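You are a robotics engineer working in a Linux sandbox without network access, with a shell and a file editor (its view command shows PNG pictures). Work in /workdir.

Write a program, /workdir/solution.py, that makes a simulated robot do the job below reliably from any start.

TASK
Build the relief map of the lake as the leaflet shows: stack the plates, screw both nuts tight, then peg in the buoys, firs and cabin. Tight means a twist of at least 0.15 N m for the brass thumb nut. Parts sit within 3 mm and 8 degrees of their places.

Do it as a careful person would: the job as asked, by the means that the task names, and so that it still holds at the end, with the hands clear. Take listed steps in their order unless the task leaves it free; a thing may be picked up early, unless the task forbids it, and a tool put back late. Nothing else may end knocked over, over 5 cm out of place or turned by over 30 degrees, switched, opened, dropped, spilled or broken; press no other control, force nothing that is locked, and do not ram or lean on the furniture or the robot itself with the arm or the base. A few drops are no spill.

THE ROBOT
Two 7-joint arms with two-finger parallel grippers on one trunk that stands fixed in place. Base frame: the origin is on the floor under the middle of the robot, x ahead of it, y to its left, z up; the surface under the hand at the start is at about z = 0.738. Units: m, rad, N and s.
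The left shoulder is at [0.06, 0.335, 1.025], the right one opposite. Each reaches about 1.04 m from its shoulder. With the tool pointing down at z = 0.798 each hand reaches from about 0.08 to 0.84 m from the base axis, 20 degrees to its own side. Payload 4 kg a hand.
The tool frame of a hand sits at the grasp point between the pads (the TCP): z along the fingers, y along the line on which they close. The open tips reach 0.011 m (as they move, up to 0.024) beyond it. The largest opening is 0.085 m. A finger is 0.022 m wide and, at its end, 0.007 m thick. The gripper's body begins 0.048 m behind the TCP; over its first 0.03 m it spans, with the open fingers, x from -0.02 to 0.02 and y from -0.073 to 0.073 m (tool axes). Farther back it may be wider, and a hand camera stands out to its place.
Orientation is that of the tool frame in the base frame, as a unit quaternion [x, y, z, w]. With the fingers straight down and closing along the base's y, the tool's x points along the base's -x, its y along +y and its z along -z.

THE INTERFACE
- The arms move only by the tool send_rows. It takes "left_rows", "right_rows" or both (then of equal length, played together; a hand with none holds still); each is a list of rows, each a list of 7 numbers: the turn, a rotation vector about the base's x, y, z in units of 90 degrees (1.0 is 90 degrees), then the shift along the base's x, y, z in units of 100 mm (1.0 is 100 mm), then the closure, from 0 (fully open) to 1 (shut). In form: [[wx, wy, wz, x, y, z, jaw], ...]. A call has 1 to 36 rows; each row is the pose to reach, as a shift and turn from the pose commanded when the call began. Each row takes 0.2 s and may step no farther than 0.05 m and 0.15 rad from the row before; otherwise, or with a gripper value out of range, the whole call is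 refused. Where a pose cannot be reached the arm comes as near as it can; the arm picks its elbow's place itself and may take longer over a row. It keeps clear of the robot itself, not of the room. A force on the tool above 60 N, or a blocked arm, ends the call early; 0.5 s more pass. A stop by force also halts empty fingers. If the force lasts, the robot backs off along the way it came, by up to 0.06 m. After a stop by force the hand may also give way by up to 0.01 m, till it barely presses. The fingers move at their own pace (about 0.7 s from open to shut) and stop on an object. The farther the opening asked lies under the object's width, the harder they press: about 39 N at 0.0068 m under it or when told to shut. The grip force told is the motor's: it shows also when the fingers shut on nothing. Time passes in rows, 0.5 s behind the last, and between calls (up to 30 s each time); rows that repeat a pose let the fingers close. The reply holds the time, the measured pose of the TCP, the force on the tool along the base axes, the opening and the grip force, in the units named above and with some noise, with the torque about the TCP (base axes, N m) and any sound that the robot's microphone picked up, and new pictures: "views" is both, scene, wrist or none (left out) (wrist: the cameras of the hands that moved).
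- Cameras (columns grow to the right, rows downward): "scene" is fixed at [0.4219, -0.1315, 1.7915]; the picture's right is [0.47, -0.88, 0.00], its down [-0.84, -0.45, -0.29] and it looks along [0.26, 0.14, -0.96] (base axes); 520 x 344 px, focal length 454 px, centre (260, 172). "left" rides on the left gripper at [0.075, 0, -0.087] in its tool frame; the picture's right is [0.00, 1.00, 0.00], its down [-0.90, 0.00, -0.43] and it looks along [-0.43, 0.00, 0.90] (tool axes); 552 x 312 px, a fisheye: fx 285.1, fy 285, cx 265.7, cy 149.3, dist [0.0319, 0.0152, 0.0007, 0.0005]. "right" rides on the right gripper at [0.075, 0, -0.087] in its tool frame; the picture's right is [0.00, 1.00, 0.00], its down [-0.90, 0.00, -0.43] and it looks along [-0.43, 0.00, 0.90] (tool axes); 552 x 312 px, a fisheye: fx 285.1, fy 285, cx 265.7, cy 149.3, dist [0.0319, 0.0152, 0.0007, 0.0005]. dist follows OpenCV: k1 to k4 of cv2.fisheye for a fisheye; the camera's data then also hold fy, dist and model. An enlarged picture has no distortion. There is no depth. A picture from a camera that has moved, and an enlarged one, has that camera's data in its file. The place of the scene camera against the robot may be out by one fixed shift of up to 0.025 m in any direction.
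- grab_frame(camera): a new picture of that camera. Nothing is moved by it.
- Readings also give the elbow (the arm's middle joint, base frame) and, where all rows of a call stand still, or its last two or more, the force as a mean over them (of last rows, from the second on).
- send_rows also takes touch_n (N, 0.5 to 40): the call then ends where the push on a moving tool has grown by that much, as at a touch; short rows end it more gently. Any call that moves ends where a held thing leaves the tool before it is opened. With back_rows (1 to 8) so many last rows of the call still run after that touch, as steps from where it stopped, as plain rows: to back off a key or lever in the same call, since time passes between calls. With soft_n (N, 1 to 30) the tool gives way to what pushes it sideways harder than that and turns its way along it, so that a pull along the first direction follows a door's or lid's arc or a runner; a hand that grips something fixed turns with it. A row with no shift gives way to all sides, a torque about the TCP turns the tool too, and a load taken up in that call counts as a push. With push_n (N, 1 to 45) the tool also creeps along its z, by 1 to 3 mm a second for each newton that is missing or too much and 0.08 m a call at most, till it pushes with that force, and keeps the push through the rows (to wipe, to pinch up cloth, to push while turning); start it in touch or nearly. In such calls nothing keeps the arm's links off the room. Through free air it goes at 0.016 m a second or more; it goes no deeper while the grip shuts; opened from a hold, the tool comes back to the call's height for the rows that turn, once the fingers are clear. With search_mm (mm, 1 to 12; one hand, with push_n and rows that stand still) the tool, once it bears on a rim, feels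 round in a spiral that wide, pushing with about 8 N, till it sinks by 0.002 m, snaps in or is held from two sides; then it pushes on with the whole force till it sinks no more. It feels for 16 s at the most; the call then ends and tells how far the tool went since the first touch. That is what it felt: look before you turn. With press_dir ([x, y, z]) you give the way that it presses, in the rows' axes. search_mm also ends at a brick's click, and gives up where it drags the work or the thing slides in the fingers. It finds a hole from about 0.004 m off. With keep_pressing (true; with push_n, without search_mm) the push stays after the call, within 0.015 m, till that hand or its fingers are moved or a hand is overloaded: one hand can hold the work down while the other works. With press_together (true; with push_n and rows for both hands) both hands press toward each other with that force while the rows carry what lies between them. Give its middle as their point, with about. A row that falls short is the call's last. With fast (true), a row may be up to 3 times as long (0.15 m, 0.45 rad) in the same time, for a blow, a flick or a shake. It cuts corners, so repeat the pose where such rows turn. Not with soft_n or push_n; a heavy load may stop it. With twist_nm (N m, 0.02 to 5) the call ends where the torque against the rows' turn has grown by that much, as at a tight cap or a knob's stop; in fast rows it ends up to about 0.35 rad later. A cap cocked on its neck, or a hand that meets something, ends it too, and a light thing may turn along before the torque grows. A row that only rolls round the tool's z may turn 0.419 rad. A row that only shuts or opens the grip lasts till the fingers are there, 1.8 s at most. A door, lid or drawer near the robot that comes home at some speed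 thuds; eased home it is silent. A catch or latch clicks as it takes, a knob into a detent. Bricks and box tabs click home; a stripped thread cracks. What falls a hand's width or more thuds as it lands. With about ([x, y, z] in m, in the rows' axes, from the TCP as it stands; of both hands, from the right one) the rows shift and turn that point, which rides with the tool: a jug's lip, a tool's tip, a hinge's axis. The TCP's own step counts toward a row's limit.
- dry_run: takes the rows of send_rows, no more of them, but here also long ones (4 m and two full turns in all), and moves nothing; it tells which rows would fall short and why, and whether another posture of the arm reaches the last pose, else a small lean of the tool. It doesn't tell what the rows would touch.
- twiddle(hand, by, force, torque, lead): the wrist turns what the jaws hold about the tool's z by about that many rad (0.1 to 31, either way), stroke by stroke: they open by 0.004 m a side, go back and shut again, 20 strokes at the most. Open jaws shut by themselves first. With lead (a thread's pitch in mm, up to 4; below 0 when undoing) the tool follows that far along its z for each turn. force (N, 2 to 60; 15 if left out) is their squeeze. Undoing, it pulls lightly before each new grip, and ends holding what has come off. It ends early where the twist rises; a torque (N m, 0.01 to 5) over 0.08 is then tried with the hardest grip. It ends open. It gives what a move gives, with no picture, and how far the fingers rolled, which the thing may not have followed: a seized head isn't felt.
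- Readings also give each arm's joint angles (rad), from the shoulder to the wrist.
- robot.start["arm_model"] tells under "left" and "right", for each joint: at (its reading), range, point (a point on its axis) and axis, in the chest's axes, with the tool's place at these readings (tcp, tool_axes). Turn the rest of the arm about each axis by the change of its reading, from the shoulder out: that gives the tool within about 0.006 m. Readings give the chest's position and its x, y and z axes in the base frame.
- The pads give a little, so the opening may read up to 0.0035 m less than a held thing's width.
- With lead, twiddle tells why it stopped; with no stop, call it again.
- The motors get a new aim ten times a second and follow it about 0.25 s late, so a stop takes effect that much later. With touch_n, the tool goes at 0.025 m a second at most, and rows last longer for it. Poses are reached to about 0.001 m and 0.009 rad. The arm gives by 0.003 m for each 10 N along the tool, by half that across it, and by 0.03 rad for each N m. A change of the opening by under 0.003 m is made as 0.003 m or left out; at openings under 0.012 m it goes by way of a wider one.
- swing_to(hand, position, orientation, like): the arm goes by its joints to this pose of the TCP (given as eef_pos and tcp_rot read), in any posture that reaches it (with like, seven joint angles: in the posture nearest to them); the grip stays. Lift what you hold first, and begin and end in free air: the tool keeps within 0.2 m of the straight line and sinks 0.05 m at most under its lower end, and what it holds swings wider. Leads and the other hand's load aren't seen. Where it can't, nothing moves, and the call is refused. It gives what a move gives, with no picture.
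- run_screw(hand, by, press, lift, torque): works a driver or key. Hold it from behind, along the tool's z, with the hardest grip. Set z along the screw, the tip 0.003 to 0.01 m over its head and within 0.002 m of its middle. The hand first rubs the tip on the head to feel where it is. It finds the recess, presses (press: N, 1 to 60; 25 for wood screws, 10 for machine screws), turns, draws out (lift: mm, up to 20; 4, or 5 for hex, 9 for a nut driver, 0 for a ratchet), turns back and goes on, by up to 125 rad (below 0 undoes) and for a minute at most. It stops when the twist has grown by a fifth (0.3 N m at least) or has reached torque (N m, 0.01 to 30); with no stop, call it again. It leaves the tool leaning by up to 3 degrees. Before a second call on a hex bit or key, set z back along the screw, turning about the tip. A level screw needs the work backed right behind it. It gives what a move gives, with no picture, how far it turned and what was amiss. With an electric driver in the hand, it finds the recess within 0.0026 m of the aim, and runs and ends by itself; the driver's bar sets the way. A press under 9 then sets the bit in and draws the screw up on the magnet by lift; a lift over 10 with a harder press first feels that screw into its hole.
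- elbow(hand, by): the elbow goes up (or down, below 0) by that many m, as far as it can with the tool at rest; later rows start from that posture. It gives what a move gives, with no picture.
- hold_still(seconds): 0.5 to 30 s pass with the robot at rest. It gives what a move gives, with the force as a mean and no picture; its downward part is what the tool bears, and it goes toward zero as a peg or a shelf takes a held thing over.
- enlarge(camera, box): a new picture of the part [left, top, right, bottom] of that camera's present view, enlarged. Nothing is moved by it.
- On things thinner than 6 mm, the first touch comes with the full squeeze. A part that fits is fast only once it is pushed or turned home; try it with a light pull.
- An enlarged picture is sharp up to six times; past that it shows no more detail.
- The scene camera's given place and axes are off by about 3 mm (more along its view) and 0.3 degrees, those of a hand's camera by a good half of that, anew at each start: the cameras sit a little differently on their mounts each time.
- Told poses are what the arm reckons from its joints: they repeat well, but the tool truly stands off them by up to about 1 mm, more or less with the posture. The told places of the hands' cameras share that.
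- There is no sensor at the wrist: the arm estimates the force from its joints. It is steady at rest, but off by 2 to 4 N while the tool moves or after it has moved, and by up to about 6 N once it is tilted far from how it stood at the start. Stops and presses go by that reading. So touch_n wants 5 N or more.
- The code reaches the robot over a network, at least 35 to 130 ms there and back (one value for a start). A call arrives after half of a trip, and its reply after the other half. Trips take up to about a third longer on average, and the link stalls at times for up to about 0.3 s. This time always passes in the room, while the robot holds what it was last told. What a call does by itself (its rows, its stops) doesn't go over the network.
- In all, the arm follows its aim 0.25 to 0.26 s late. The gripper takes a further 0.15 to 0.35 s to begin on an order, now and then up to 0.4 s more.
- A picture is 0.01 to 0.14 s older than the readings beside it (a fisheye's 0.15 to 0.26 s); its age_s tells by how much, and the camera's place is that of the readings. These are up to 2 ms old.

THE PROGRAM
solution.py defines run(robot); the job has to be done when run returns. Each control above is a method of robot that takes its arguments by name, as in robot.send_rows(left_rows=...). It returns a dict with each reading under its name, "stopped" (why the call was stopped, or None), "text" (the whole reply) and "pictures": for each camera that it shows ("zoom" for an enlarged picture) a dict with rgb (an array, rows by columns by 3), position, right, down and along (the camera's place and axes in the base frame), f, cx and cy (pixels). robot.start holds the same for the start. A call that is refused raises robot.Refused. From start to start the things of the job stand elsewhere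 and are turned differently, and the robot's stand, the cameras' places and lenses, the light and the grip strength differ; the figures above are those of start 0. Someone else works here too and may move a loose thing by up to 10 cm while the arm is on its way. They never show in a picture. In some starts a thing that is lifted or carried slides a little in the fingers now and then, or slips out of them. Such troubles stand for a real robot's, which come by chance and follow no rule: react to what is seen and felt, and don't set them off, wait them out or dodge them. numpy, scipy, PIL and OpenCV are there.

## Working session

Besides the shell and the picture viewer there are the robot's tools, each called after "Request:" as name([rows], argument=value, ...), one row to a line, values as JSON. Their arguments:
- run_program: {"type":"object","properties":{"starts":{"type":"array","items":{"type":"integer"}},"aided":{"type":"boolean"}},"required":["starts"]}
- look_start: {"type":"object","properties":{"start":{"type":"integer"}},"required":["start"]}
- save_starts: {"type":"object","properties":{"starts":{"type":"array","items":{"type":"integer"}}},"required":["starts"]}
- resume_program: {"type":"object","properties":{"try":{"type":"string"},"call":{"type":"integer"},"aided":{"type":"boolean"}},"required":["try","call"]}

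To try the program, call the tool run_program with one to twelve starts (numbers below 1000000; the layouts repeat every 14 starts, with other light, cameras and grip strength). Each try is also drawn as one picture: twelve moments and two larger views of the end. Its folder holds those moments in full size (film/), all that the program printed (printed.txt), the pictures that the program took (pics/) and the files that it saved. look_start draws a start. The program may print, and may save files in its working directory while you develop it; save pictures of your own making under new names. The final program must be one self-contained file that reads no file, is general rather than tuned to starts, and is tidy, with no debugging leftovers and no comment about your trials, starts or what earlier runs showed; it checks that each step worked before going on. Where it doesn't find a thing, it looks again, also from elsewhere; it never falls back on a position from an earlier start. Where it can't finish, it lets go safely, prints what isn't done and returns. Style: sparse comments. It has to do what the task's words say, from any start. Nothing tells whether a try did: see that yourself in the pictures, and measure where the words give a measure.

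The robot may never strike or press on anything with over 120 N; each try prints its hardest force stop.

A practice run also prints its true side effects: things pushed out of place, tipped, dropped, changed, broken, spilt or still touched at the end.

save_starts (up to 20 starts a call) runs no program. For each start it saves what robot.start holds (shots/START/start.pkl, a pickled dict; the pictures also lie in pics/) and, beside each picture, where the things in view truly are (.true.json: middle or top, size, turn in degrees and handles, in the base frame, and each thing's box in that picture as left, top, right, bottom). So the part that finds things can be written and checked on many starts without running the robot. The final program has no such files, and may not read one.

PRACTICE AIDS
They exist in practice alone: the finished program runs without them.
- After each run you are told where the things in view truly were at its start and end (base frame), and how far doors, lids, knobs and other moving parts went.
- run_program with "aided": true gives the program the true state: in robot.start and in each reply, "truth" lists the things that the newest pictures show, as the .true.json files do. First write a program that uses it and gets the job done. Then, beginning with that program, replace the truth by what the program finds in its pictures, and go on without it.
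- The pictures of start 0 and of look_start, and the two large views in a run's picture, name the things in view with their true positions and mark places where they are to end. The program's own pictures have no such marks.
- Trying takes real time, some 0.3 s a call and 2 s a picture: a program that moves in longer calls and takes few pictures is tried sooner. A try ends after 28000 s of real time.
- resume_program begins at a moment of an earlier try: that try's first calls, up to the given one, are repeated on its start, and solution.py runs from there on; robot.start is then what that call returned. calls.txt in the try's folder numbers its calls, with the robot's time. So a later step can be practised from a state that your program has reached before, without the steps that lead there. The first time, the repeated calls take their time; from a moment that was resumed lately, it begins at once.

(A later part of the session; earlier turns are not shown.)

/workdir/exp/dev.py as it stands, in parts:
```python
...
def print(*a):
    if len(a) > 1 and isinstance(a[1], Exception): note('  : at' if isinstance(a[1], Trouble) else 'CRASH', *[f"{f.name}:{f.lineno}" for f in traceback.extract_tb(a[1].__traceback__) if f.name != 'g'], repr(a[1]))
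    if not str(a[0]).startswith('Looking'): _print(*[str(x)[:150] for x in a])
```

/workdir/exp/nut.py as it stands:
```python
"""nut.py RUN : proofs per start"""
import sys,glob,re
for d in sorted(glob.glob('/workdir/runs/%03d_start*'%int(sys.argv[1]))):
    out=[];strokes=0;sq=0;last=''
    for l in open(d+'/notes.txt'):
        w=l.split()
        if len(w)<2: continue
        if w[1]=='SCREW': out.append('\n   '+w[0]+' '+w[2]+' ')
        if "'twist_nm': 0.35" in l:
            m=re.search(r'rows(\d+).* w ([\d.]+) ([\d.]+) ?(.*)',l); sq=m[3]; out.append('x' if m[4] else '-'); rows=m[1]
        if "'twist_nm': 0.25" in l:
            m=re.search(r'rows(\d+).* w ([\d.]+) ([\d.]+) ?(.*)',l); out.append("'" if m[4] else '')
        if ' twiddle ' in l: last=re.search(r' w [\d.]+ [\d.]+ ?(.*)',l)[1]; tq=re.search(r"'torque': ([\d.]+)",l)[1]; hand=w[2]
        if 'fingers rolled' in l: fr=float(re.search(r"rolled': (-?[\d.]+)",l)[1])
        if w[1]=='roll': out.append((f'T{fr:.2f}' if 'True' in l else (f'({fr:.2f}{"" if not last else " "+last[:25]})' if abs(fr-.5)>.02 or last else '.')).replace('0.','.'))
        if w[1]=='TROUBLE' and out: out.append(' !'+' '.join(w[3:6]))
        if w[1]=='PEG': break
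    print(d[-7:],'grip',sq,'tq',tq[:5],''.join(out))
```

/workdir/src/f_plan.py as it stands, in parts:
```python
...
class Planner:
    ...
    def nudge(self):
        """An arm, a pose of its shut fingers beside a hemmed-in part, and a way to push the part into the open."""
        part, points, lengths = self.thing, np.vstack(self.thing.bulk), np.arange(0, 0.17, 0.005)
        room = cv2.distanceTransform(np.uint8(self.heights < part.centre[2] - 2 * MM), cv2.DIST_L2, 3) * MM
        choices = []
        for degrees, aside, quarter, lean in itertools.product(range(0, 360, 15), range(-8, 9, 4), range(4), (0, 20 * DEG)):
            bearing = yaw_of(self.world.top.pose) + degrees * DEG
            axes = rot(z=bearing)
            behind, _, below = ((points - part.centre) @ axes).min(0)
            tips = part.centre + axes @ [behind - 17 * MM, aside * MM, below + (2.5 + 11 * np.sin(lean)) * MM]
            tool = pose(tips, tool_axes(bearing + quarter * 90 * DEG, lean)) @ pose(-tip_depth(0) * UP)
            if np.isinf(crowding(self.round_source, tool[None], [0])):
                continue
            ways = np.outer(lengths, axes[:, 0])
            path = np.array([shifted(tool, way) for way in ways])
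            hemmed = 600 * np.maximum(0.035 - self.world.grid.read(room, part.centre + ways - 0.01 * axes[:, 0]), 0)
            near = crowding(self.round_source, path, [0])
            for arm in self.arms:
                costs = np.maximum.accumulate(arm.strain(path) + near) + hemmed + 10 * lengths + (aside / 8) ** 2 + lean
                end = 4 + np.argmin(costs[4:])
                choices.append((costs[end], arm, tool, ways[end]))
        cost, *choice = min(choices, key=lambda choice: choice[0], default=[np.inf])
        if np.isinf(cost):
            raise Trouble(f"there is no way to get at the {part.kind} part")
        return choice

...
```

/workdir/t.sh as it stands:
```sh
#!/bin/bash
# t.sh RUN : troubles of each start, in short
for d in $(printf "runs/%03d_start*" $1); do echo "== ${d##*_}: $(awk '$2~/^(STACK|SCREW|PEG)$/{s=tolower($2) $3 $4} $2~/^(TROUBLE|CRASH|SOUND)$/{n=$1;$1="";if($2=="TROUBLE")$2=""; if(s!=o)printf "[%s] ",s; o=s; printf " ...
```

Request:
run_program(starts=[64,65,66,67,68,69,70,71,72,73])

```text
start 64: the program ran to its end; ended at 1725 s after 642 calls; force stops 0; side effects: none; picture: runs/027_start64/film.png
truly, at the start (base frame, m): purple contour plate middle [0.761, 0.3, 0.741], turned -95.0 degrees; blue contour plate middle [0.558, -0.206, 0.741], turned 81.0 degrees; teal contour plate middle [0.499, 0.336, 0.741], turned -151.0 degrees; green contour plate middle [0.743, -0.207, 0.741], turned -88.0 degrees; red buoy peg middle [0.812, 0.284, 0.762], turned -107.0 degrees; red buoy peg middle [0.69, 0.175, 0.754], turned 9.0 degrees; yellow buoy peg middle [0.822, 0.227, 0.762], turned -146.0 degrees; yellow buoy peg middle [0.584, 0.189, 0.754], turned 55.0 degrees; white buoy peg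 middle [0.756, -0.207, 0.754], turned 125.0 degrees; white buoy peg middle [0.469, 0.195, 0.754], turned -18.0 degrees; little fir middle [0.594, -0.077, 0.756], turned -17.0 degrees; little fir middle [0.598, -0.19, 0.764], turned 120.0 degrees; little fir middle [0.666, 0.284, 0.756], turned -104.0 degrees; little cabin middle [0.398, -0.04, 0.75], turned 92.0 degrees; brass thumb nut middle [0.612, -0.344, 0.744], turned -110.0 degrees; brass thumb nut middle [0.686, -0.404, 0.744], turned -119.0 degrees
truly, at the end (base frame, m): purple contour plate middle [0.721, 0.036, 0.755], turned -93.0 degrees; blue contour plate middle [0.721, 0.036, 0.763], turned -93.0 degrees; teal contour plate middle [0.721, 0.036, 0.771], turned -93.0 degrees; green contour plate middle [0.722, 0.036, 0.779], turned -93.0 degrees; red buoy peg middle [0.576, 0.0, 0.761], turned -141.0 degrees; red buoy peg middle [0.69, 0.175, 0.754], turned 9.0 degrees; yellow buoy peg middle [0.535, 0.043, 0.761], turned -164.0 degrees; yellow buoy peg middle [0.584, 0.189, 0.754], turned 55.0 degrees; white buoy peg middle [0.756, -0.207, 0.754], turned 125.0 degrees; white buoy peg middle [0.469, 0.195, 0.754], turned -18.0 degrees; little fir middle [0.594, -0.077, 0.756], turned -17.0 degrees; little fir middle [0.537, 0.085, 0.763], turned 148.0 degrees; little fir middle [0.666, 0.284, 0.756], turned -104.0 degrees; little cabin middle [0.398, -0.04, 0.75], turned 92.0 degrees; brass thumb nut middle [0.718, 0.03, 0.758], turned -114.0 degrees; brass thumb nut middle [0.67, 0.123, 0.79], turned 58.0 degrees
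Not done: tightening a nut, pegging a white buoy into the purple plate, pegging a red buoy into the blue plate, pegging a yellow buoy into the blue pl

start 65: the program ran to its end; ended at 1872 s after 811 calls; force stops 0; side effects: none; picture: runs/027_start65/film.png
truly, at the start (base frame, m): purple contour plate middle [0.75, 0.392, 0.748], turned -88.0 degrees; blue contour plate middle [0.568, -0.187, 0.748], turned -103.0 degrees; teal contour plate middle [0.479, 0.311, 0.748], turned -169.0 degrees; green contour plate middle [0.76, -0.122, 0.748], turned -88.0 degrees; red buoy peg middle [0.577, -0.138, 0.769], turned -105.0 degrees; red buoy peg middle [0.634, 0.049, 0.761], turned 172.0 degrees; yellow buoy peg middle [0.445, 0.149, 0.761], turned -25.0 degrees; yellow buoy peg middle [0.695, 0.297, 0.769], turned 14.0 degrees; white buoy peg middle [0.609, -0.187, 0.769], turned -79.0 degrees; white buoy peg middle [0.519, 0.378, 0.769], turned 157.0 degrees; little fir middle [0.538, 0.307, 0.771], turned 120.0 degrees; little fir middle [0.498, 0.175, 0.763], turned 20.0 degrees; little fir middle [0.753, -0.086, 0.763], turned 46.0 degrees; little cabin middle [0.56, -0.038, 0.757], turned 174.0 degrees; brass thumb nut middle [0.814, -0.258, 0.751], turned 122.0 degrees; brass thumb nut middle [0.506, -0.348, 0.751], turned -33.0 degrees
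truly, at the end (base frame, m): purple contour plate middle [0.734, 0.104, 0.762], turned -90.0 degrees; blue contour plate middle [0.734, 0.103, 0.77], turned -89.0 degrees; teal contour plate middle [0.735, 0.103, 0.778], turned -89.0 degrees; green contour plate middle [0.735, 0.103, 0.786], turned -90.0 degrees; red buoy peg middle [0.549, 0.103, 0.768], turned -74.0 degrees; red buoy peg middle [0.634, 0.049, 0.761], turned 172.0 degrees; yellow buoy peg middle [0.445, 0.149, 0.761], turned -25.0 degrees; yellow buoy peg middle [0.549, 0.06, 0.768], turned -16.0 degrees; white buoy peg middle [0.592, 0.019, 0.768], turned -63.0 degrees; white buoy peg middle [0.59, 0.187, 0.768], turned 139.0 degrees; little fir middle [0.591, 0.061, 0.77], turned 90.0 degrees; little fir middle [0.498, 0.175, 0.763], turned 20.0 degrees; little fir middle [0.714, -0.093, 0.751], turned 164.0 degrees; little cabin middle [0.56, -0.038, 0.757], turned 174.0 degrees; brass thumb nut middle [0.799, -0.012, 0.754], turned -155.0 degrees; brass thumb nut middle [0.678, 0.187, 0.797], turned 162.0 degrees
Not done: tightening a nut, pegging a white buoy into the purple plate, pegging a red buoy into the blue plate, pegging a yellow buoy into the blue pl

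start 66: the program ran to its end; ended at 4602 s after 2002 calls; force stops 0; side effects: none; picture: runs/027_start66/film.png
truly, at the start (base frame, m): purple contour plate middle [0.786, 0.292, 0.737], turned -88.0 degrees; blue contour plate middle [0.572, -0.25, 0.737], turned -93.0 degrees; teal contour plate middle [0.585, 0.283, 0.737], turned -116.0 degrees; green contour plate middle [0.787, -0.286, 0.737], turned -175.0 degrees; red buoy peg middle [0.795, 0.377, 0.758], turned -16.0 degrees; red buoy peg middle [0.851, 0.047, 0.75], turned 127.0 degrees; yellow buoy peg middle [0.685, 0.256, 0.75], turned -35.0 degrees; yellow buoy peg middle [0.616, 0.259, 0.758], turned 60.0 degrees; white buoy peg middle [0.65, -0.057, 0.75], turned -148.0 degrees; white buoy peg middle [0.46, 0.245, 0.75], turned -169.0 degrees; little fir middle [0.67, 0.303, 0.76], turned 90.0 degrees; little fir middle [0.604, -0.345, 0.76], turned 180.0 degrees; little fir middle [0.464, 0.101, 0.752], turned 156.0 degrees; little cabin middle [0.661, -0.192, 0.744], turned 170.0 degrees; brass thumb nut middle [0.689, -0.453, 0.74], turned 113.0 degrees; brass thumb nut middle [0.555, -0.396, 0.74], turned -102.0 degrees
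truly, at the end (base frame, m): purple contour plate middle [0.748, 0.033, 0.751], turned -94.0 degrees; blue contour plate middle [0.748, 0.033, 0.759], turned -94.0 degrees; teal contour plate middle [0.747, 0.032, 0.767], turned -94.0 degrees; green contour plate middle [0.747, 0.032, 0.775], turned -94.0 degrees; red buoy peg middle [0.745, 0.072, 0.773], turned -80.0 degrees; red buoy peg middle [0.779, -0.003, 0.781], turned 66.0 degrees; yellow buoy peg middle [0.789, 0.065, 0.781], turned -22.0 degrees; yellow buoy peg middle [0.731, 0.02, 0.759], turned 16.0 degrees; white buoy peg middle [0.758, 0.047, 0.765], turned 113.0 degrees; white buoy peg middle [0.748, 0.024, 0.755], turned -5.0 degrees; little fir middle [0.732, 0.003, 0.765], turned 74.0 degrees; little fir middle [0.794, 0.082, 0.784], turned -98.0 degrees; little fir middle [0.811, 0.116, 0.791], turned 167.0 degrees; little cabin middle [0.639, 0.03, 0.743], turned -109.0 degrees; brass thumb nut middle [0.796, -0.056, 0.786], turned 54.0 degrees; brass thumb nut middle [0.699, 0.122, 0.786], turned 63.0 degrees
('time') or 0) > LOG['t0'] + CAP: raise Cap('time cap')
                                               ^^^^^^^^^^^^^^^^^^^^^
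<run_path>.Cap: time cap

start 67: the program ran to its end; ended at 4277 s after 1749 calls; force stops 0; side effects: none; picture: runs/027_start67/film.png
truly, at the start (base frame, m): purple contour plate middle [0.741, 0.312, 0.754], turned -100.0 degrees; blue contour plate middle [0.571, -0.248, 0.754], turned -89.0 degrees; teal contour plate middle [0.492, 0.258, 0.754], turned -166.0 degrees; green contour plate middle [0.732, -0.241, 0.754], turned -90.0 degrees; red buoy peg middle [0.611, -0.122, 0.756], turned -1.0 degrees; red buoy peg middle [0.503, 0.096, 0.767], turned 152.0 degrees; yellow buoy peg middle [0.621, -0.103, 0.767], turned 102.0 degrees; yellow buoy peg middle [0.605, -0.28, 0.775], turned 56.0 degrees; white buoy peg middle [0.478, 0.054, 0.767], turned -4.0 degrees; white buoy peg middle [0.578, 0.314, 0.775], turned -63.0 degrees; little fir middle [0.69, 0.275, 0.777], turned -138.0 degrees; little fir middle [0.732, -0.26, 0.757], turned 127.0 degrees; little fir middle [0.716, -0.105, 0.769], turned -149.0 degrees; little cabin middle [0.561, 0.165, 0.763], turned -119.0 degrees; brass thumb nut middle [0.442, -0.324, 0.757], turned -14.0 degrees; brass thumb nut middle [0.743, -0.489, 0.757], turned -58.0 degrees
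truly, at the end (base frame, m): purple contour plate middle [0.739, 0.023, 0.768], turned -89.0 degrees; blue contour plate middle [0.74, 0.022, 0.776], turned -89.0 degrees; teal contour plate middle [0.739, 0.023, 0.784], turned -89.0 degrees; green contour plate middle [0.74, 0.022, 0.792], turned -89.0 degrees; red buoy peg middle [0.774, -0.011, 0.798], turned -40.0 degrees; red buoy peg middle [0.737, 0.06, 0.786], turned -24.0 degrees; yellow buoy peg middle [0.779, 0.059, 0.798], turned 152.0 degrees; yellow buoy peg middle [0.734, -0.033, 0.79], turned -82.0 degrees; white buoy peg middle [0.748, 0.038, 0.782], turned 12.0 degrees; white buoy peg middle [0.713, -0.031, 0.798], turned -33.0 degrees; little fir middle [0.796, 0.11, 0.808], turned 138.0 degrees; little fir middle [0.759, 0.067, 0.791], turned 132.0 degrees; little fir middle [0.801, -0.031, 0.808], turned 167.0 degrees; little cabin middle [0.686, -0.061, 0.802], turned 91.0 degrees; brass thumb nut middle [0.795, -0.061, 0.803], turned 96.0 degrees; brass thumb nut middle [0.683, 0.107, 0.803], turned 117.0 degrees
The map is built.

start 68: the program ran to its end; ended at 1778 s after 821 calls; force stops 0; side effects: none; picture: runs/027_start68/film.png
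truly, at the start (base frame, m): purple contour plate middle [0.716, 0.424, 0.746], turned 8.0 degrees; blue contour plate middle [0.382, -0.028, 0.746], turned -89.0 degrees; teal contour plate middle [0.465, 0.474, 0.746], turned -77.0 degrees; green contour plate middle [0.75, -0.072, 0.746], turned -73.0 degrees; red buoy peg middle [0.469, 0.339, 0.759], turned -7.0 degrees; red buoy peg middle [0.613, 0.292, 0.759], turned 21.0 degrees; yellow buoy peg middle [0.639, 0.472, 0.767], turned 6.0 degrees; yellow buoy peg middle [0.717, -0.17, 0.767], turned 132.0 degrees; white buoy peg middle [0.651, 0.024, 0.759], turned 173.0 degrees; white buoy peg middle [0.69, 0.295, 0.759], turned -83.0 degrees; little fir middle [0.504, 0.381, 0.769], turned 96.0 degrees; little fir middle [0.748, -0.066, 0.761], turned 113.0 degrees; little fir middle [0.751, -0.104, 0.761], turned 105.0 degrees; little cabin middle [0.713, 0.384, 0.763], turned -39.0 degrees; brass thumb nut middle [0.704, -0.304, 0.749], turned 107.0 degrees; brass thumb nut middle [0.623, -0.015, 0.749], turned -166.0 degrees
truly, at the end (base frame, m): purple contour plate middle [0.721, 0.168, 0.76], turned -88.0 degrees; blue contour plate middle [0.72, 0.169, 0.768], turned -88.0 degrees; teal contour plate middle [0.72, 0.169, 0.776], turned -88.0 degrees; green contour plate middle [0.72, 0.168, 0.784], turned -87.0 degrees; red buoy peg middle [0.469, 0.339, 0.759], turned -7.0 degrees; red buoy peg middle [0.613, 0.292, 0.759], turned 21.0 degrees; yellow buoy peg middle [0.538, 0.079, 0.766], turned -37.0 degrees; yellow buoy peg middle [0.536, 0.12, 0.766], turned 164.0 degrees; white buoy peg middle [0.651, 0.024, 0.759], turned 173.0 degrees; white buoy peg middle [0.577, 0.164, 0.766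], turned -141.0 degrees; little fir middle [0.533, 0.205, 0.768], turned 82.0 degrees; little fir middle [0.748, -0.066, 0.761], turned 113.0 degrees; little fir middle [0.751, -0.104, 0.761], turned 105.0 degrees; little cabin middle [0.51, -0.06, 0.755], turned -45.0 degrees; brass thumb nut middle [0.779, 0.058, 0.752], turned -166.0 degrees; brass thumb nut middle [0.662, 0.251, 0.795], turned -24.0 degrees
Not done: tightening a nut, pegging a white buoy into the purple plate, pegging a red buoy into the blue plate, pegging a yellow buoy into the blue pl

start 69: the program ran to its end; ended at 1982 s after 845 calls; force stops 0; side effects: none; picture: runs/027_start69/film.png
truly, at the start (base frame, m): purple contour plate middle [0.768, 0.298, 0.746], turned -85.0 degrees; blue contour plate middle [0.462, -0.214, 0.746], turned -52.0 degrees; teal contour plate middle [0.44, 0.286, 0.746], turned 63.0 degrees; green contour plate middle [0.786, -0.246, 0.746], turned -79.0 degrees; red buoy peg middle [0.409, 0.312, 0.767], turned 145.0 degrees; red buoy peg middle [0.601, -0.154, 0.759], turned -119.0 degrees; yellow buoy peg middle [0.656, 0.177, 0.759], turned -112.0 degrees; white buoy peg middle [0.632, -0.225, 0.759], turned -24.0 degrees; white buoy peg middle [0.698, -0.105, 0.759], turned -89.0 degrees; little fir middle [0.454, 0.345, 0.769], turned 113.0 degrees; little fir middle [0.668, -0.168, 0.761], turned -62.0 degrees; little fir middle [0.511, 0.277, 0.769], turned 138.0 degrees; little cabin middle [0.383, 0.226, 0.763], turned -133.0 degrees; brass thumb nut middle [0.675, -0.453, 0.749], turned -68.0 degrees; brass thumb nut middle [0.663, -0.326, 0.749], turned 172.0 degrees; peg board middle [0.561, 0.031, 0.749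], turned -88.0 degrees
truly, at the end (base frame, m): purple contour plate middle [0.726, 0.035, 0.76], turned -89.0 degrees; blue contour plate middle [0.725, 0.036, 0.768], turned -89.0 degrees; teal contour plate middle [0.725, 0.036, 0.776], turned -89.0 degrees; green contour plate middle [0.726, 0.035, 0.784], turned -89.0 degrees; red buoy peg middle [0.54, 0.072, 0.766], turned 118.0 degrees; red buoy peg middle [0.601, -0.154, 0.759], turned -119.0 degrees; yellow buoy peg middle [0.852, -0.041, 0.759], turned 141.0 degrees; yellow buoy peg middle [0.656, 0.177, 0.759], turned -112.0 degrees; white buoy peg middle [0.632, -0.225, 0.759], turned -24.0 degrees; white buoy peg middle [0.698, -0.105, 0.759], turned -89.0 degrees; little fir middle [0.583, 0.032, 0.768], turned 85.0 degrees; little fir middle [0.668, -0.168, 0.761], turned -62.0 degrees; little fir middle [0.538, 0.115, 0.768], turned 124.0 degrees; little cabin middle [0.541, 0.21, 0.755], turned -105.0 degrees; brass thumb nut middle [0.668, 0.119, 0.795], turned 97.0 degrees; brass thumb nut middle [0.792, -0.039, 0.795], turned 104.0 degrees
Not done: tightening a nut, pegging a white buoy into the purple plate, pegging a red buoy into the blue plate, pegging a yellow buoy into the blue pl

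start 70: the program ran to its end; ended at 1775 s after 786 calls; force stops 0; side effects: none; picture: runs/027_start70/film.png
truly, at the start (base frame, m): purple contour plate middle [0.766, 0.263, 0.734], turned -93.0 degrees; blue contour plate middle [0.593, -0.233, 0.734], turned -89.0 degrees; teal contour plate middle [0.529, 0.28, 0.734], turned -78.0 degrees; green contour plate middle [0.766, -0.238, 0.734], turned -91.0 degrees; red buoy peg middle [0.827, 0.2, 0.755], turned 18.0 degrees; red buoy peg middle [0.534, -0.228, 0.755], turned 159.0 degrees; yellow buoy peg middle [0.741, -0.25, 0.747], turned -12.0 degrees; yellow buoy peg middle [0.587, -0.306, 0.755], turned 55.0 degrees; white buoy peg middle [0.646, 0.104, 0.747], turned 138.0 degrees; white buoy peg middle [0.608, 0.026, 0.736], turned -106.0 degrees; little fir middle [0.57, 0.324, 0.757], turned -88.0 degrees; little fir middle [0.499, -0.107, 0.749], turned -160.0 degrees; little fir middle [0.674, -0.106, 0.749], turned -1.0 degrees; little cabin middle [0.459, -0.152, 0.743], turned 30.0 degrees; brass thumb nut middle [0.712, -0.397, 0.737], turned -166.0 degrees; brass thumb nut middle [0.642, -0.39, 0.737], turned 160.0 degrees
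truly, at the end (base frame, m): purple contour plate middle [0.741, 0.02, 0.748], turned -89.0 degrees; blue contour plate middle [0.741, 0.02, 0.756], turned -90.0 degrees; teal contour plate middle [0.741, 0.019, 0.764], turned -90.0 degrees; green contour plate middle [0.74, 0.019, 0.772], turned -90.0 degrees; red buoy peg middle [0.547, -0.056, 0.754], turned 3.0 degrees; red buoy peg middle [0.55, 0.117, 0.754], turned -170.0 degrees; yellow buoy peg middle [0.741, -0.25, 0.747], turned -12.0 degrees; yellow buoy peg middle [0.557, -0.016, 0.754], turned 85.0 degrees; white buoy peg middle [0.646, 0.104, 0.747], turned 138.0 degrees; white buoy peg middle [0.601, 0.032, 0.736], turned 137.0 degrees; little fir middle [0.568, 0.025, 0.756], turned -117.0 degrees; little fir middle [0.499, -0.107, 0.749], turned -160.0 degrees; little fir middle [0.674, -0.106, 0.749], turned -1.0 degrees; little cabin middle [0.459, -0.152, 0.743], turned 30.0 degrees; brass thumb nut middle [0.685, 0.104, 0.783], turned -25.0 degrees; brass thumb nut middle [0.852, -0.07, 0.74], turned 152.0 degrees
Not done: tightening a nut, pegging a white buoy into the purple plate, pegging a red buoy into the blue plate, pegging a yellow buoy into the blue pl

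start 71: the program ran to its end; ended at 3545 s after 1625 calls; force stops 0; side effects: none; picture: runs/027_start71/film.png
truly, at the start (base frame, m): purple contour plate middle [0.773, 0.362, 0.739], turned -94.0 degrees; blue contour plate middle [0.455, -0.16, 0.739], turned 17.0 degrees; teal contour plate middle [0.536, 0.373, 0.739], turned -102.0 degrees; green contour plate middle [0.766, -0.132, 0.739], turned -79.0 degrees; red buoy peg middle [0.827, 0.122, 0.752], turned -87.0 degrees; red buoy peg middle [0.537, 0.364, 0.741], turned -177.0 degrees; yellow buoy peg middle [0.631, 0.316, 0.741], turned -95.0 degrees; yellow buoy peg middle [0.831, -0.205, 0.76], turned -88.0 degrees; white buoy peg middle [0.573, 0.243, 0.741], turned 161.0 degrees; white buoy peg middle [0.581, 0.303, 0.76], turned -172.0 degrees; little fir middle [0.623, 0.109, 0.754], turned -56.0 degrees; little fir middle [0.621, -0.097, 0.754], turned -121.0 degrees; little fir middle [0.633, -0.034, 0.754], turned 80.0 degrees; little cabin middle [0.516, -0.143, 0.757], turned -106.0 degrees; brass thumb nut middle [0.674, -0.325, 0.742], turned -103.0 degrees; brass thumb nut middle [0.617, -0.295, 0.742], turned -115.0 degrees
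truly, at the end (base frame, m): purple contour plate middle [0.721, 0.114, 0.753], turned -92.0 degrees; blue contour plate middle [0.72, 0.115, 0.761], turned -92.0 degrees; teal contour plate middle [0.721, 0.115, 0.769], turned -92.0 degrees; green contour plate middle [0.72, 0.114, 0.777], turned -92.0 degrees; red buoy peg middle [0.716, 0.153, 0.775], turned -148.0 degrees; red buoy peg middle [0.754, 0.08, 0.783], turned -173.0 degrees; yellow buoy peg middle [0.712, 0.061, 0.775], turned -80.0 degrees; yellow buoy peg middle [0.762, 0.149, 0.783], turned -32.0 degrees; white buoy peg middle [0.692, 0.062, 0.783], turned 65.0 degrees; white buoy peg middle [0.73, 0.13, 0.767], turned -136.0 degrees; little fir middle [0.721, 0.096, 0.761], turned 95.0 degrees; little fir middle [0.78, 0.199, 0.793], turned -108.0 degrees; little fir middle [0.712, 0.116, 0.76], turned 64.0 degrees; little cabin middle [0.638, 0.167, 0.744], turned -91.0 degrees; brass thumb nut middle [0.669, 0.202, 0.788], turned 101.0 degrees; brass thumb nut middle [0.772, 0.028, 0.788], turned 22.0 degrees
The map is built.

start 72: the program ran to its end; ended at 4319 s after 1795 calls; force stops 0; side effects: none; picture: runs/027_start72/film.png
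truly, at the start (base frame, m): purple contour plate middle [0.765, 0.38, 0.742], turned -93.0 degrees; blue contour plate middle [0.558, -0.143, 0.742], turned -62.0 degrees; teal contour plate middle [0.456, 0.39, 0.742], turned -112.0 degrees; green contour plate middle [0.762, -0.125, 0.742], turned -92.0 degrees; red buoy peg middle [0.708, 0.457, 0.763], turned 108.0 degrees; red buoy peg middle [0.616, -0.222, 0.763], turned 72.0 degrees; yellow buoy peg middle [0.77, -0.048, 0.763], turned 60.0 degrees; yellow buoy peg middle [0.624, 0.058, 0.755], turned 148.0 degrees; white buoy peg middle [0.668, 0.261, 0.755], turned -52.0 degrees; white buoy peg middle [0.935, 0.406, 0.755], turned -50.0 degrees; little fir middle [0.672, -0.147, 0.746], turned -55.0 degrees; little fir middle [0.515, 0.033, 0.764], turned -50.0 degrees; little fir middle [0.614, 0.387, 0.757], turned -126.0 degrees; little cabin middle [0.709, 0.343, 0.759], turned -6.0 degrees; brass thumb nut middle [0.668, -0.303, 0.745], turned -89.0 degrees; brass thumb nut middle [0.453, -0.309, 0.745], turned 44.0 degrees
truly, at the end (base frame, m): purple contour plate middle [0.726, 0.107, 0.756], turned -91.0 degrees; blue contour plate middle [0.726, 0.108, 0.764], turned -90.0 degrees; teal contour plate middle [0.725, 0.107, 0.772], turned -91.0 degrees; green contour plate middle [0.726, 0.107, 0.78], turned -91.0 degrees; red buoy peg middle [0.721, 0.146, 0.778], turned 66.0 degrees; yellow buoy peg middle [0.722, 0.09, 0.759], turned -56.0 degrees; yellow buoy peg middle [0.766, 0.142, 0.786], turned -167.0 degrees; white buoy peg middle [0.712, 0.102, 0.763], turned 89.0 degrees; white buoy peg middle [0.699, 0.053, 0.786], turned 10.0 degrees; little fir middle [0.703, 0.197,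 0.796], turned -25.0 degrees; little fir middle [0.727, 0.078, 0.767], turned -22.0 degrees; little fir middle [0.784, 0.194, 0.796], turned -144.0 degrees; little cabin middle [0.67, 0.025, 0.79], turned -91.0 degrees; brass thumb nut middle [0.78, 0.022, 0.791], turned 45.0 degrees; brass thumb nut middle [0.672, 0.193, 0.791], turned 159.0 degrees
The map is built.

start 73: the program ran to its end; ended at 2376 s after 1003 calls; force stops 0; side effects: none; picture: runs/027_start73/film.png
truly, at the start (base frame, m): purple contour plate middle [0.803, 0.321, 0.75], turned -110.0 degrees; blue contour plate middle [0.529, -0.215, 0.75], turned -90.0 degrees; teal contour plate middle [0.612, 0.286, 0.75], turned -93.0 degrees; green contour plate middle [0.739, -0.197, 0.75], turned -96.0 degrees; red buoy peg middle [0.46, -0.202, 0.771], turned -173.0 degrees; red buoy peg middle [0.628, -0.133, 0.763], turned -177.0 degrees; yellow buoy peg middle [0.607, 0.267, 0.763], turned 115.0 degrees; yellow buoy peg middle [0.747, 0.316, 0.771], turned 170.0 degrees; white buoy peg middle [0.707, -0.101, 0.771], turned 83.0 degrees; white buoy peg middle [0.712, 0.273, 0.771], turned 126.0 degrees; little fir middle [0.44, 0.207, 0.765], turned 7.0 degrees; little fir middle [0.488, 0.091, 0.765], turned 61.0 degrees; little fir middle [0.475, 0.138, 0.765], turned -10.0 degrees; little cabin middle [0.445, -0.045, 0.76], turned 41.0 degrees; brass thumb nut middle [0.69, -0.385, 0.753], turned 129.0 degrees; brass thumb nut middle [0.57, -0.35, 0.753], turned 92.0 degrees
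truly, at the end (base frame, m): purple contour plate middle [0.748, 0.039, 0.764], turned -93.0 degrees; blue contour plate middle [0.749, 0.039, 0.772], turned -93.0 degrees; teal contour plate middle [0.748, 0.04, 0.78], turned -93.0 degrees; green contour plate middle [0.748, 0.039, 0.788], turned -93.0 degrees; red buoy peg middle [0.566, 0.091, 0.77], turned -147.0 degrees; red buoy peg middle [0.628, -0.133, 0.763], turned -177.0 degrees; yellow buoy peg middle [0.607, 0.267, 0.763], turned 115.0 degrees; yellow buoy peg middle [0.601, -0.037, 0.77], turned 136.0 degrees; white buoy peg middle [0.568, 0.133, 0.77], turned 110.0 degrees; white buoy peg middle [0.561, 0.007, 0.77], turned 94.0 degrees; little fir middle [0.44, 0.207, 0.765], turned 7.0 degrees; little fir middle [0.488, 0.091, 0.765], turned 61.0 degrees; little fir middle [0.475, 0.138, 0.765], turned -10.0 degrees; little cabin middle [0.445, -0.045, 0.76], turned 41.0 degrees; brass thumb nut middle [0.748, 0.027, 0.772], turned -9.0 degrees; brass thumb nut middle [0.698, 0.127, 0.799], turned -93.0 degrees
Not done: tightening a nut, pegging a white buoy into the purple plate, pegging a red buoy into the blue plate, pegging a yellow buoy into the blue pl
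```

```bash
cd /workdir && sed -i 's/\^(TROUBLE|CRASH|SOUND)\$/^(TROUBLE|CRASH|SOUND|SHOVE)$/; s/substr(\$0,1,110)/substr($0,1,70)/' t.sh && ./t.sh 27 | sed -E 's/\[peg\(([a-z]+),([a-z]+)[^]]*\]/[\1-\2]/g; s/there is no way to get at/NOWAY/g; s/ part//g; s/hand did not arrive: stopped in row [0-9]+ \([a-z]+ hand\)//g; s/ #[0-9]+";/"/g'; python3 exp/nut.py 27 | sed -E 's/ !.*//; s/T\.[0-9]+/T/g; s/[-x]{5,}//' | grep -vE '\) *$' | tr -d '\n' | sed 's/start/\nstart/g; s/  */ /g'
```

```text
== start64: [screw(-85,-55)] #382 LADDER 34.9 T....; [screw(85,55)] #406 SOUND {'heard': 'thud'}; #406 DROP nut lake; #438 SHOVE nut@[717, 31, 750]; #438 NOWAY nut; #479 there was no good grip on nut; #501 SHOVE nut@[715, 37, 762]tilt90; #501 NOWAY nut; #523 SHOVE nut@[721, 25, 762]tilt90; #523 NOWAY nut; #554 SHOVE nut@[711, 32, 760]tilt89; #554 NOWAY nut; #576 SHOVE nut@[715, 38, 761]tilt90; #576 NOWAY nut; #598 SHOVE nut@[719, 34, 768]tilt139; #598 NOWAY nut; #620 SHOVE nut@[724, 33, 761]tilt90; #620 NOWAY nut; 
== start65: [stackteal] #167 white buoy has slipped; [screw(-85,-55)] #431 LADDER 30.5 TT..T; [screw(85,55)] #463 DROP nut lake; #505 SHOVE nut@[722, 93, 769]tilt90; #505 NOWAY nut; #610 nut is not on its post;" #685 SHOVE nut@[798, -6, 755]tilt88; #689 NOWAY nut; #715 SHOVE nut@[801, -18, 754]tilt92; #715 NOWAY nut; #741 SHOVE nut@[801, -18, 754]tilt91; #741 NOWAY nut; #763 SHOVE nut@[799, -11, 744]; #763 NOWAY nut; #789 SHOVE nut@[801, -18, 754]tilt91; #789 NOWAY nut; 
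== start66: [stackpurple] #62 left arm was stopped: stopped in row 8 (left hand): held thi; [stackblue] #123 right : he; [screw(-85,-55)] #501 LADDER 39.5 ..T..; [screw(85,55)] #532 DROP nut gap; #606 right hand did not arrive: out of reach; [white-purple] #832 DROP white lake; #855 SHOVE white@[760, 26, 753]tilt90; #855 NOWAY white; #877 SHOVE white@[760, 25, 753]tilt90; #877 NOWAY white; #954 white buoy does not go in; #1012 left arm was stopped: stopped in row 7 (left hand): held thi; #1035 SKIPPED white@[573, 475, 739]tilt90; [yellow-blue] #1078 DROP yellow lake; #1101 SHOVE yellow@[738, 7, 754]tilt65; #1101 NOWAY yellow; #1123 SHOVE yellow@[739, 8, 754]tilt64; #1123 NOWAY yellow; #1145 SHOVE yellow@[738, 8, 753]tilt62; #1145 NOWAY yellow; #1167 SHOVE yellow@[738, 8, 753]tilt62; #1167 NOWAY yellow; #1189 SKIPPED yellow@[738, 7, 754]tilt65; [white-teal] #1189 SHOVE white@[737, 44, 753]tilt90; #1189 NOWAY white; #1211 SHOVE white@[1032, 245, 733]; #1211 NOWAY white; #1233 SHOVE white@[1036, 244, 733]; #1233 NOWAY white; #1255 SHOVE white@[1029, 244, 733]; #1255 NOWAY white; #1277 SHOVE white@[1031, 244, 733]; #1277 NOWAY white; #1299 SKIPPED white@[1032, 244, 733]; [red-teal] #1315 DROP red gap; #1337 SHOVE red@[671, 152, 739]tilt90; #1347 there was no good grip on red buoy; [fir-green] #1485 DROP fir lake; #1508 SHOVE fir@[748, 1, 762]tilt76; #1508 NOWAY fir; #1530 SHOVE fir@[748, 1, 761]tilt77; #1530 NOWAY fir; #1552 SHOVE fir@[748, 1, 762]tilt76; #1552 NOWAY fir; #1574 SHOVE fir@[748, 1, 762]tilt77; #1574 NOWAY fir; #1596 SKIPPED fir@[748, 1, 761]tilt76; [fir-green] #1640 DROP fir lake; #1662 SHOVE fir@[778, 80, 770]tilt45; #1662 NOWAY fir; #1684 SHOVE fir@[777, 83, 773]tilt51; #1688 NOWAY fir; #1710 SHOVE fir@[777, 83, 773]tilt52; #1710 NOWAY fir; #1732 SHOVE fir@[775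, 87, 779]tilt90; #1741 there was no good grip on fir; [white-purple] #1808 SKIPPED fir@[777, 88, 779]tilt90; [cabin-green] #1861 DROP cabin lake; #1924 no cabin is to be seen;" 
== start67: [stackteal] #161 left : for; [screw(-85,-55)] #401 LADDER 26.5 ..T..; [screw(85,55)] #440 right hand did not arrive: out of reach; #691 nut is not tight; [white-purple] #776 DROP white gap; [yellow-blue] #868 DROP yellow lake; [white-teal] #959 SHOVE white@[646, 77, 756]tilt90; #970 there was no good grip on white buoy; #992 SHOVE white@[665, 101, 757]tilt90; #1002 there was no good grip on white buoy; #1024 SHOVE white@[664, 99, 757]tilt90; #1034 there was no good grip on white buoy; [red-teal] #1162 DROP red gap; #1176 swing_to was refused: it found no way there; nothing moved; #1199 SHOVE red@[638, -17, 756]tilt90; #1209 there was no good grip on red buoy; [fir-green] #1335 DROP fir gap; [fir-green] #1383 SHOVE fir@[658, 62, 759]tilt90; #1394 there was no good grip on fir; [fir-green] #1528 DROP fir lake; #1550 SHOVE fir@[742, 59, 800]tilt105; #1550 NOWAY fir; #1577 SHOVE fir@[746, 54, 786]tilt72; #1577 NOWAY fir; #1599 SHOVE fir@[742, 58, 800]tilt105; #1599 NOWAY fir; #1621 SHOVE fir@[743, 58, 800]tilt105; #1621 NOWAY fir; #1643 SKIPPED fir@[742, 59, 800]tilt105; [cabin-green] #1659 SOUND {'heard': 'thud'}; #1659 DROP cabin gap; 
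== start68: [stackpurple] #76 left hand did not arrive: out of reach; #113 left : held; [screw(-85,-55)] #484 LADDER 25.7 T.T.T; [screw(85,55)] #536 SOUND {'heard': 'thud'}; #536 DROP nut gap; #616 fingers missed nut; #643 nut is not to be seen on its post;"""""" 
== start69: [stackpurple] #37 left hand did not arrive: out of reach; [screw(-85,-55)] #417 LADDER 34.1 .....; [screw(85,55)] #448 SOUND {'heard': 'thud'}; #448 DROP nut gap; #470 SHOVE nut@[641, -22, 753]tilt90; #480 there was no good grip on nut; #502 SHOVE nut@[663, -89, 754]tilt90; #512 there was no good grip on nut; #628 right hand did not arrive: out of reach; #693 nut is not to be seen on its post;""""" 
== start70: [screw(-85,-55)] #243 nut has moved; #419 LADDER 24.4 TT..T; [screw(85,55)] #443 SOUND {'heard': 'thud'}; #443 DROP nut gap; #469 SHOVE white@[593, 35, 736]tilt90; #480 there was no good grip on white buoy; #607 fingers missed nut; #634 nut is not to be seen on its post;""""" 
== start71: [screw(-85,-55)] #208 nut has moved; #409 LADDER 25.4 T.TT.; [screw(85,55)] #433 DROP nut lake; [yellow-blue] #722 DROP yellow gap; [red-teal] #867 SOUND {'heard': 'thud'}; #867 DROP red gap; [yellow-teal] #917 SHOVE yellow@[636, 60, 742]tilt90; #927 there was no good grip on yellow buoy; #949 SHOVE yellow@[648, 81, 742]tilt90; #959 there was no good grip on yellow buoy; #981 SHOVE yellow@[649, 87, 741]tilt90; #991 there was no good grip on yellow buoy; #1035 SHOVE yellow@[641, 100, 741]tilt90; #1046 there was no good grip on yellow buoy; [fir-green] #1147 DROP fir lake; #1169 SHOVE fir@[726, 101, 758]tilt76; #1169 NOWAY fir; #1191 SHOVE fir@[726, 102, 756]tilt73; #1191 NOWAY fir; #1213 SHOVE fir@[724, 102, 756]tilt67; #1213 NOWAY fir; #1235 SHOVE fir@[726, 102, 758]tilt75; #1235 NOWAY fir; #1257 SKIPPED fir@[724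, 102, 756]tilt67; [fir-green] #1313 fir does not sit in its hole; [fir-green] #1351 DROP fir lake; #1373 SHOVE fir@[703, 91, 766]tilt90; #1373 NOWAY fir; #1395 SHOVE fir@[702, 90, 766]tilt90; #1395 NOWAY fir; #1417 SHOVE fir@[703, 92, 770]tilt105; #1417 NOWAY fir; #1439 SHOVE fir@[702, 90, 766]tilt90; #1439 NOWAY fir; #1461 SKIPPED fir@[705, 86, 758]tilt90; [cabin-green] #1477 SOUND {'heard': 'thud'}; #1477 DROP cabin gap; #1503 cabin is not where it was;""" #1603 SKIPPED cabin@[646, 169, 736]; 
== start72: [screw(-85,-55)] #441 LADDER 38.0 T....; #524 nut is not tight;" [screw(85,55)] #804 DROP nut lake; #827 SHOVE nut@[762, 96, 786]tilt90; #836 there was no good grip on nut; #859 SHOVE nut@[760, 72, 786]tilt90; #868 there was no good grip on nut; #891 SHOVE nut@[757, 78, 785]tilt80; #900 there was no good grip on nut; [yellow-blue] #1158 DROP yellow lake; [white-purple] #1180 SHOVE white@[724, 116, 758]tilt90; #1180 NOWAY white; #1202 SHOVE white@[724, 116, 758]tilt90; #1202 NOWAY white; #1224 SHOVE white@[724, 115, 757]tilt90; #1224 NOWAY white; #1246 SHOVE white@[724, 116, 757]tilt90; #1246 NOWAY white; #1268 SHOVE white@[724, 116, 757]tilt90; #1268 NOWAY white; #1290 SKIPPED white@[724, 116, 757]tilt90; [yellow-blue] #1290 SHOVE yellow@[713, 73, 757]tilt90; #1290 NOWAY yellow; #1312 SHOVE yellow@[713, 73, 757]tilt90; #1312 NOWAY yellow; #1334 SHOVE yellow@[712, 73, 757]tilt90; #1334 NOWAY yellow; #1356 SHOVE yellow@[713, 75, 759]tilt84; #1356 NOWAY yellow; #1378 SKIPPED yellow@[713, 73, 757]tilt90; [red-teal] #1421 DROP red gap; [fir-green] #1540 DROP fir lake; #1563 SHOVE fir@[740, 88, 771]tilt105; #1563 NOWAY fir; #1585 SHOVE fir@[739, 88, 770]tilt105; #1585 NOWAY fir; #1607 SHOVE fir@[739, 88, 770]tilt105; #1607 NOWAY fir; #1629 SHOVE fir@[740, 89, 771]tilt105;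 #1629 NOWAY fir; #1651 SKIPPED fir@[740, 88, 771]tilt105; 
== start73: [stackblue] #163 left hand did not arrive: out of reach; [screw(-85,-55)] #457 LADDER 25.3 .....; [screw(85,55)] #481 DROP nut lake; #543 no nut is to be seen;"" #693 nut is not where it was; #755 no nut is to be seen;""" 

start64 grip 34.7 tq 0.314 
start65 grip 30.9 tq 0.167 #269 (-85,-55) .....T.T'TTT(.30)(.30)T #547 (85,55) - #632 (85,55) -
start66 grip 39.7 tq 0.219 #554 (85,55) -
start67 grip 26.9 tq 0.152 #407 (85,55) - #713 (85,55) ..TTT
start68 grip 25.4 tq 0.152 #318 (-85,-55) .....T..TTT(.30)T(.30)T
start69 grip 34.2 tq 0.186 #534 (85,55) -
start70 grip 25.2 tq 0.219 #266 (-85,-55) .....TTTTT(.30)(.30)T
start71 grip 24.9 tq 0.152 #455 (85,55) ......TTT
start72 grip 39.0 tq 0.212 #546 (-85,-55) 'TT.T.TT.T....'T'.'T.T'..T...T #754 (-85,-55) T'T'T #923 (85,55) ......'TT'T
start73 grip 25.6 tq 0.227 
```

```bash
cd /workdir
cat > exp/tz2.py <<'E'
import sys,glob,re,numpy as np
for run in sys.argv[1:]:
  for d in sorted(glob.glob('/workdir/runs/%03d_start*'%int(run))):
    R={};post=None;seated=set();prev=None
    for l in open(d+'/notes.txt'):
        w=l.split()
        if len(w)>2 and w[1]=='SCREW': post=w[2]
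        if len(w)>2 and w[1]=='roll' and 'True' in l: seated.add(post)
        m=re.search(r' T (\[.*?\]) w ([\d.]+) ([\d.]+)',l)
        if not m: continue
        T=eval(m[1])[2]
        if prev: R.setdefault((post,prev[2]),[]).append(prev[0]-T); g=prev[1]
        prev=(T,float(m[3]),post in seated) if "'twist_nm': 0.25" in l else None
    print(d[-11:],g,' | '.join(f"{k[0][1:4]}{'S' if k[1] else 'f'} n{len(v)} {np.mean(v):.3f}±{np.std(v):.3f}"+(f" r{np.mean(v)/g*1e3:.1f}" if k[1] else '') for k,v in R.items()))
E
python3 exp/tz2.py 26 27; cat exp/r2.py | head -40
```

```text
026_start51 23.8 -85f n7 0.030±0.047 | -85S n14 0.115±0.048 r4.8 | 85,f n6 -0.017±0.035 | 85,S n15 0.067±0.111 r2.8
026_start54 26.8 -85f n7 0.003±0.059 | -85S n7 -0.036±0.086 r-1.3 | 85,f n6 0.000±0.015 | 85,S n4 0.098±0.048 r3.6
026_start55 39.0 -85f n6 0.010±0.072 | -85S n31 0.003±0.144 r0.1 | 85,f n7 0.049±0.091 | 85,S n5 -0.028±0.141 r-0.7
026_start56 23.9 -85f n7 -0.000±0.041 | -85S n26 0.091±0.087 r3.8 | 85,f n9 0.012±0.048 | 85,S n2 0.035±0.085 r1.5
026_start57 30.0 -85f n6 0.033±0.063 | -85S n2 0.190±0.000 r6.3 | 85,f n8 0.013±0.022 | 85,S n9 0.077±0.073 r2.6
026_start59 27.2 -85f n5 0.016±0.020 | -85S n48 0.072±0.070 r2.6 | 85,f n8 0.022±0.050 | 85,S n2 0.235±0.065 r8.6
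026_start60 29.0 -85f n6 0.058±0.090 | -85S n2 0.100±0.130 r3.4 | 85,f n7 0.004±0.037 | 85,S n2 0.160±0.020 r5.5
026_start61 43.5 -85f n6 0.010±0.051 | -85S n9 0.038±0.208 r0.9 | 85,f n9 0.046±0.120 | 85,S n2 -0.255±0.025 r-5.9
026_start62 39.4 -85f n5 -0.008±0.035 | -85S n2 0.085±0.165 r2.2 | 85,f n7 0.000±0.009 | 85,S n7 -0.044±0.155 r-1.1
026_start63 38.8 -85f n5 0.034±0.071 | -85S n48 0.051±0.198 r1.3 | 85,f n8 0.043±0.122 | 85,S n2 0.135±0.175 r3.5
027_start64 35.1 -85f n6 0.020±0.028 | -85S n2 0.155±0.025 r4.4
027_start65 30.5 -85f n6 -0.007±0.019 | -85S n4 0.028±0.149 r0.9
027_start66 39.9 -85f n7 0.033±0.062 | -85S n9 0.029±0.068 r0.7 | 85,f n9 0.054±0.115 | 85,S n10 0.122±0.138 r3.1
027_start67 26.2 -85f n7 -0.004±0.058 | -85S n2 -0.010±0.080 r-0.4 | 85,f n10 0.014±0.050 | 85,S n20 0.037±0.068 r1.4
027_start68 25.9 -85f n6 0.028±0.024 | -85S n8 0.109±0.026 r4.2
027_start69 33.9 -85f n6 0.020±0.078 | -85S n4 0.150±0.124 r4.4
027_start70 24.9 -85f n6 0.017±0.026 | -85S n2 0.100±0.020 r4.0
027_start71 24.5 -85f n7 0.079±0.070 | -85S n2 -0.050±0.010 r-2.0 | 85,f n7 0.009±0.031 | 85,S n2 0.070±0.000 r2.9
027_start72 38.7 -85f n8 0.051±0.059 | -85S n45 0.056±0.121 r1.5 | 85,f n7 -0.000±0.049 | 85,S n2 0.030±0.200 r0.8
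027_start73 25.9 -85f n7 0.014±0.053 | -85S n2 0.135±0.035 r5.2
def mark(self): pass
Job.mark=mark; trace(Job,'mark',state=True)
def go(job):
    w=job.world; base=w.boards['base']
    for a in job.arms: a.aim=a.pose; a.jaw=1-a.opening/FULL_OPENING
    n1,nut=sorted([p for p in w.loose if p.kind=='nut'],key=lambda p:p.pose[0,3])
    w.loose.remove(n1); n1.pose=base.pose@pose(np.r_[POSTS[0],44]*MM); w.fitted[POSTS[0]]=n1; job.tight.add(POSTS[0])
    t=Target(base,twins('nut',pose(np.r_[POSTS[1],44]*MM)),entry=POST_TOP,turning=True)
    plan=job.fetch(nut,t); a=plan.arm; job.bring(plan)
    tool=t.in_world()[plan.choice]@inverse(a.load.hold); H=a.load.hold; c=t.in_world()[0][:3,3]
    angs=np.arange(-150,151,5)*DEG; ok=np.isfinite(a.strain(np.array([turned(tool,rot(z=x),c) for x in angs]))); lo,hi=angs[ok].min(),angs[ok].max(); note('seat',lo/DEG,hi/DEG)
    at=lambda x,z: shifted(turned(tool,rot(z=x),c),z*UP)
    job.travel(a,at(hi,0),.025); a.move(at(hi,.012),.005); job.check_hold(a); z=a.press(at(hi,.003),.001,6)+.003; total=0
    def see():
        v=a.look(c,.06); T,q=w.fit_board(w.top,[v],.008,[.005,.005,.001,.001,.001,.1])
        N,q=_fit(SHAPES['nut'],shifted(T@inverse(w.top.pose)@t.in_world()[0],z*UP),[v],.003,[.0002,.0002,.003,.01,.01,.001])
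        return f"base {dpose(T,w.top.pose)} nut {mm(N[:3,3]-c)} q{q:.2f}"
    n=0
    for i in range(30):
        f=eased((hi-lo)/(.13 if z>.0015 else .04))
        st=a.follow([at(hi-s*(hi-lo),z-s*(hi-lo)/6283) for s in f],twist_nm=.3 if n<2 else .5)
        did=wrap(heading_of(at(hi,0))-heading_of(a.pose)); total+=did; z=max(z-did/6283,0); rd=a.readings
        o=f"S {did:.2f} {total:.1f} z{z/MM:.1f} F{rd[a.side+'_wrist_force']} Tz{rd[a.side+'_ft_torque'][2]} g{rd[a.side+'_grasp_force']} {(st or '')[11:70]}"
        a.set_opening(.027); a.load=None; o+=f" open Tz{rd[a.side+'_ft_torque'][2]}"
        a.follow([at(hi-did+s*did,z) for s in eased(did/.13)]+[at(hi,z)]*2); note(o,see() if i%3==0 or st else '')
        n+=bool(st)
        if n>=4: break
        a.set_opening(.0195 if n<2 else 0)
    a.move(shifted(a.aim,.05*UP)); w.loose.remove(nut); nut.pose=t.in_world()[0]; w.fitted[POSTS[1]]=nut; job.tight.add(POSTS[1]); job.mark()
```

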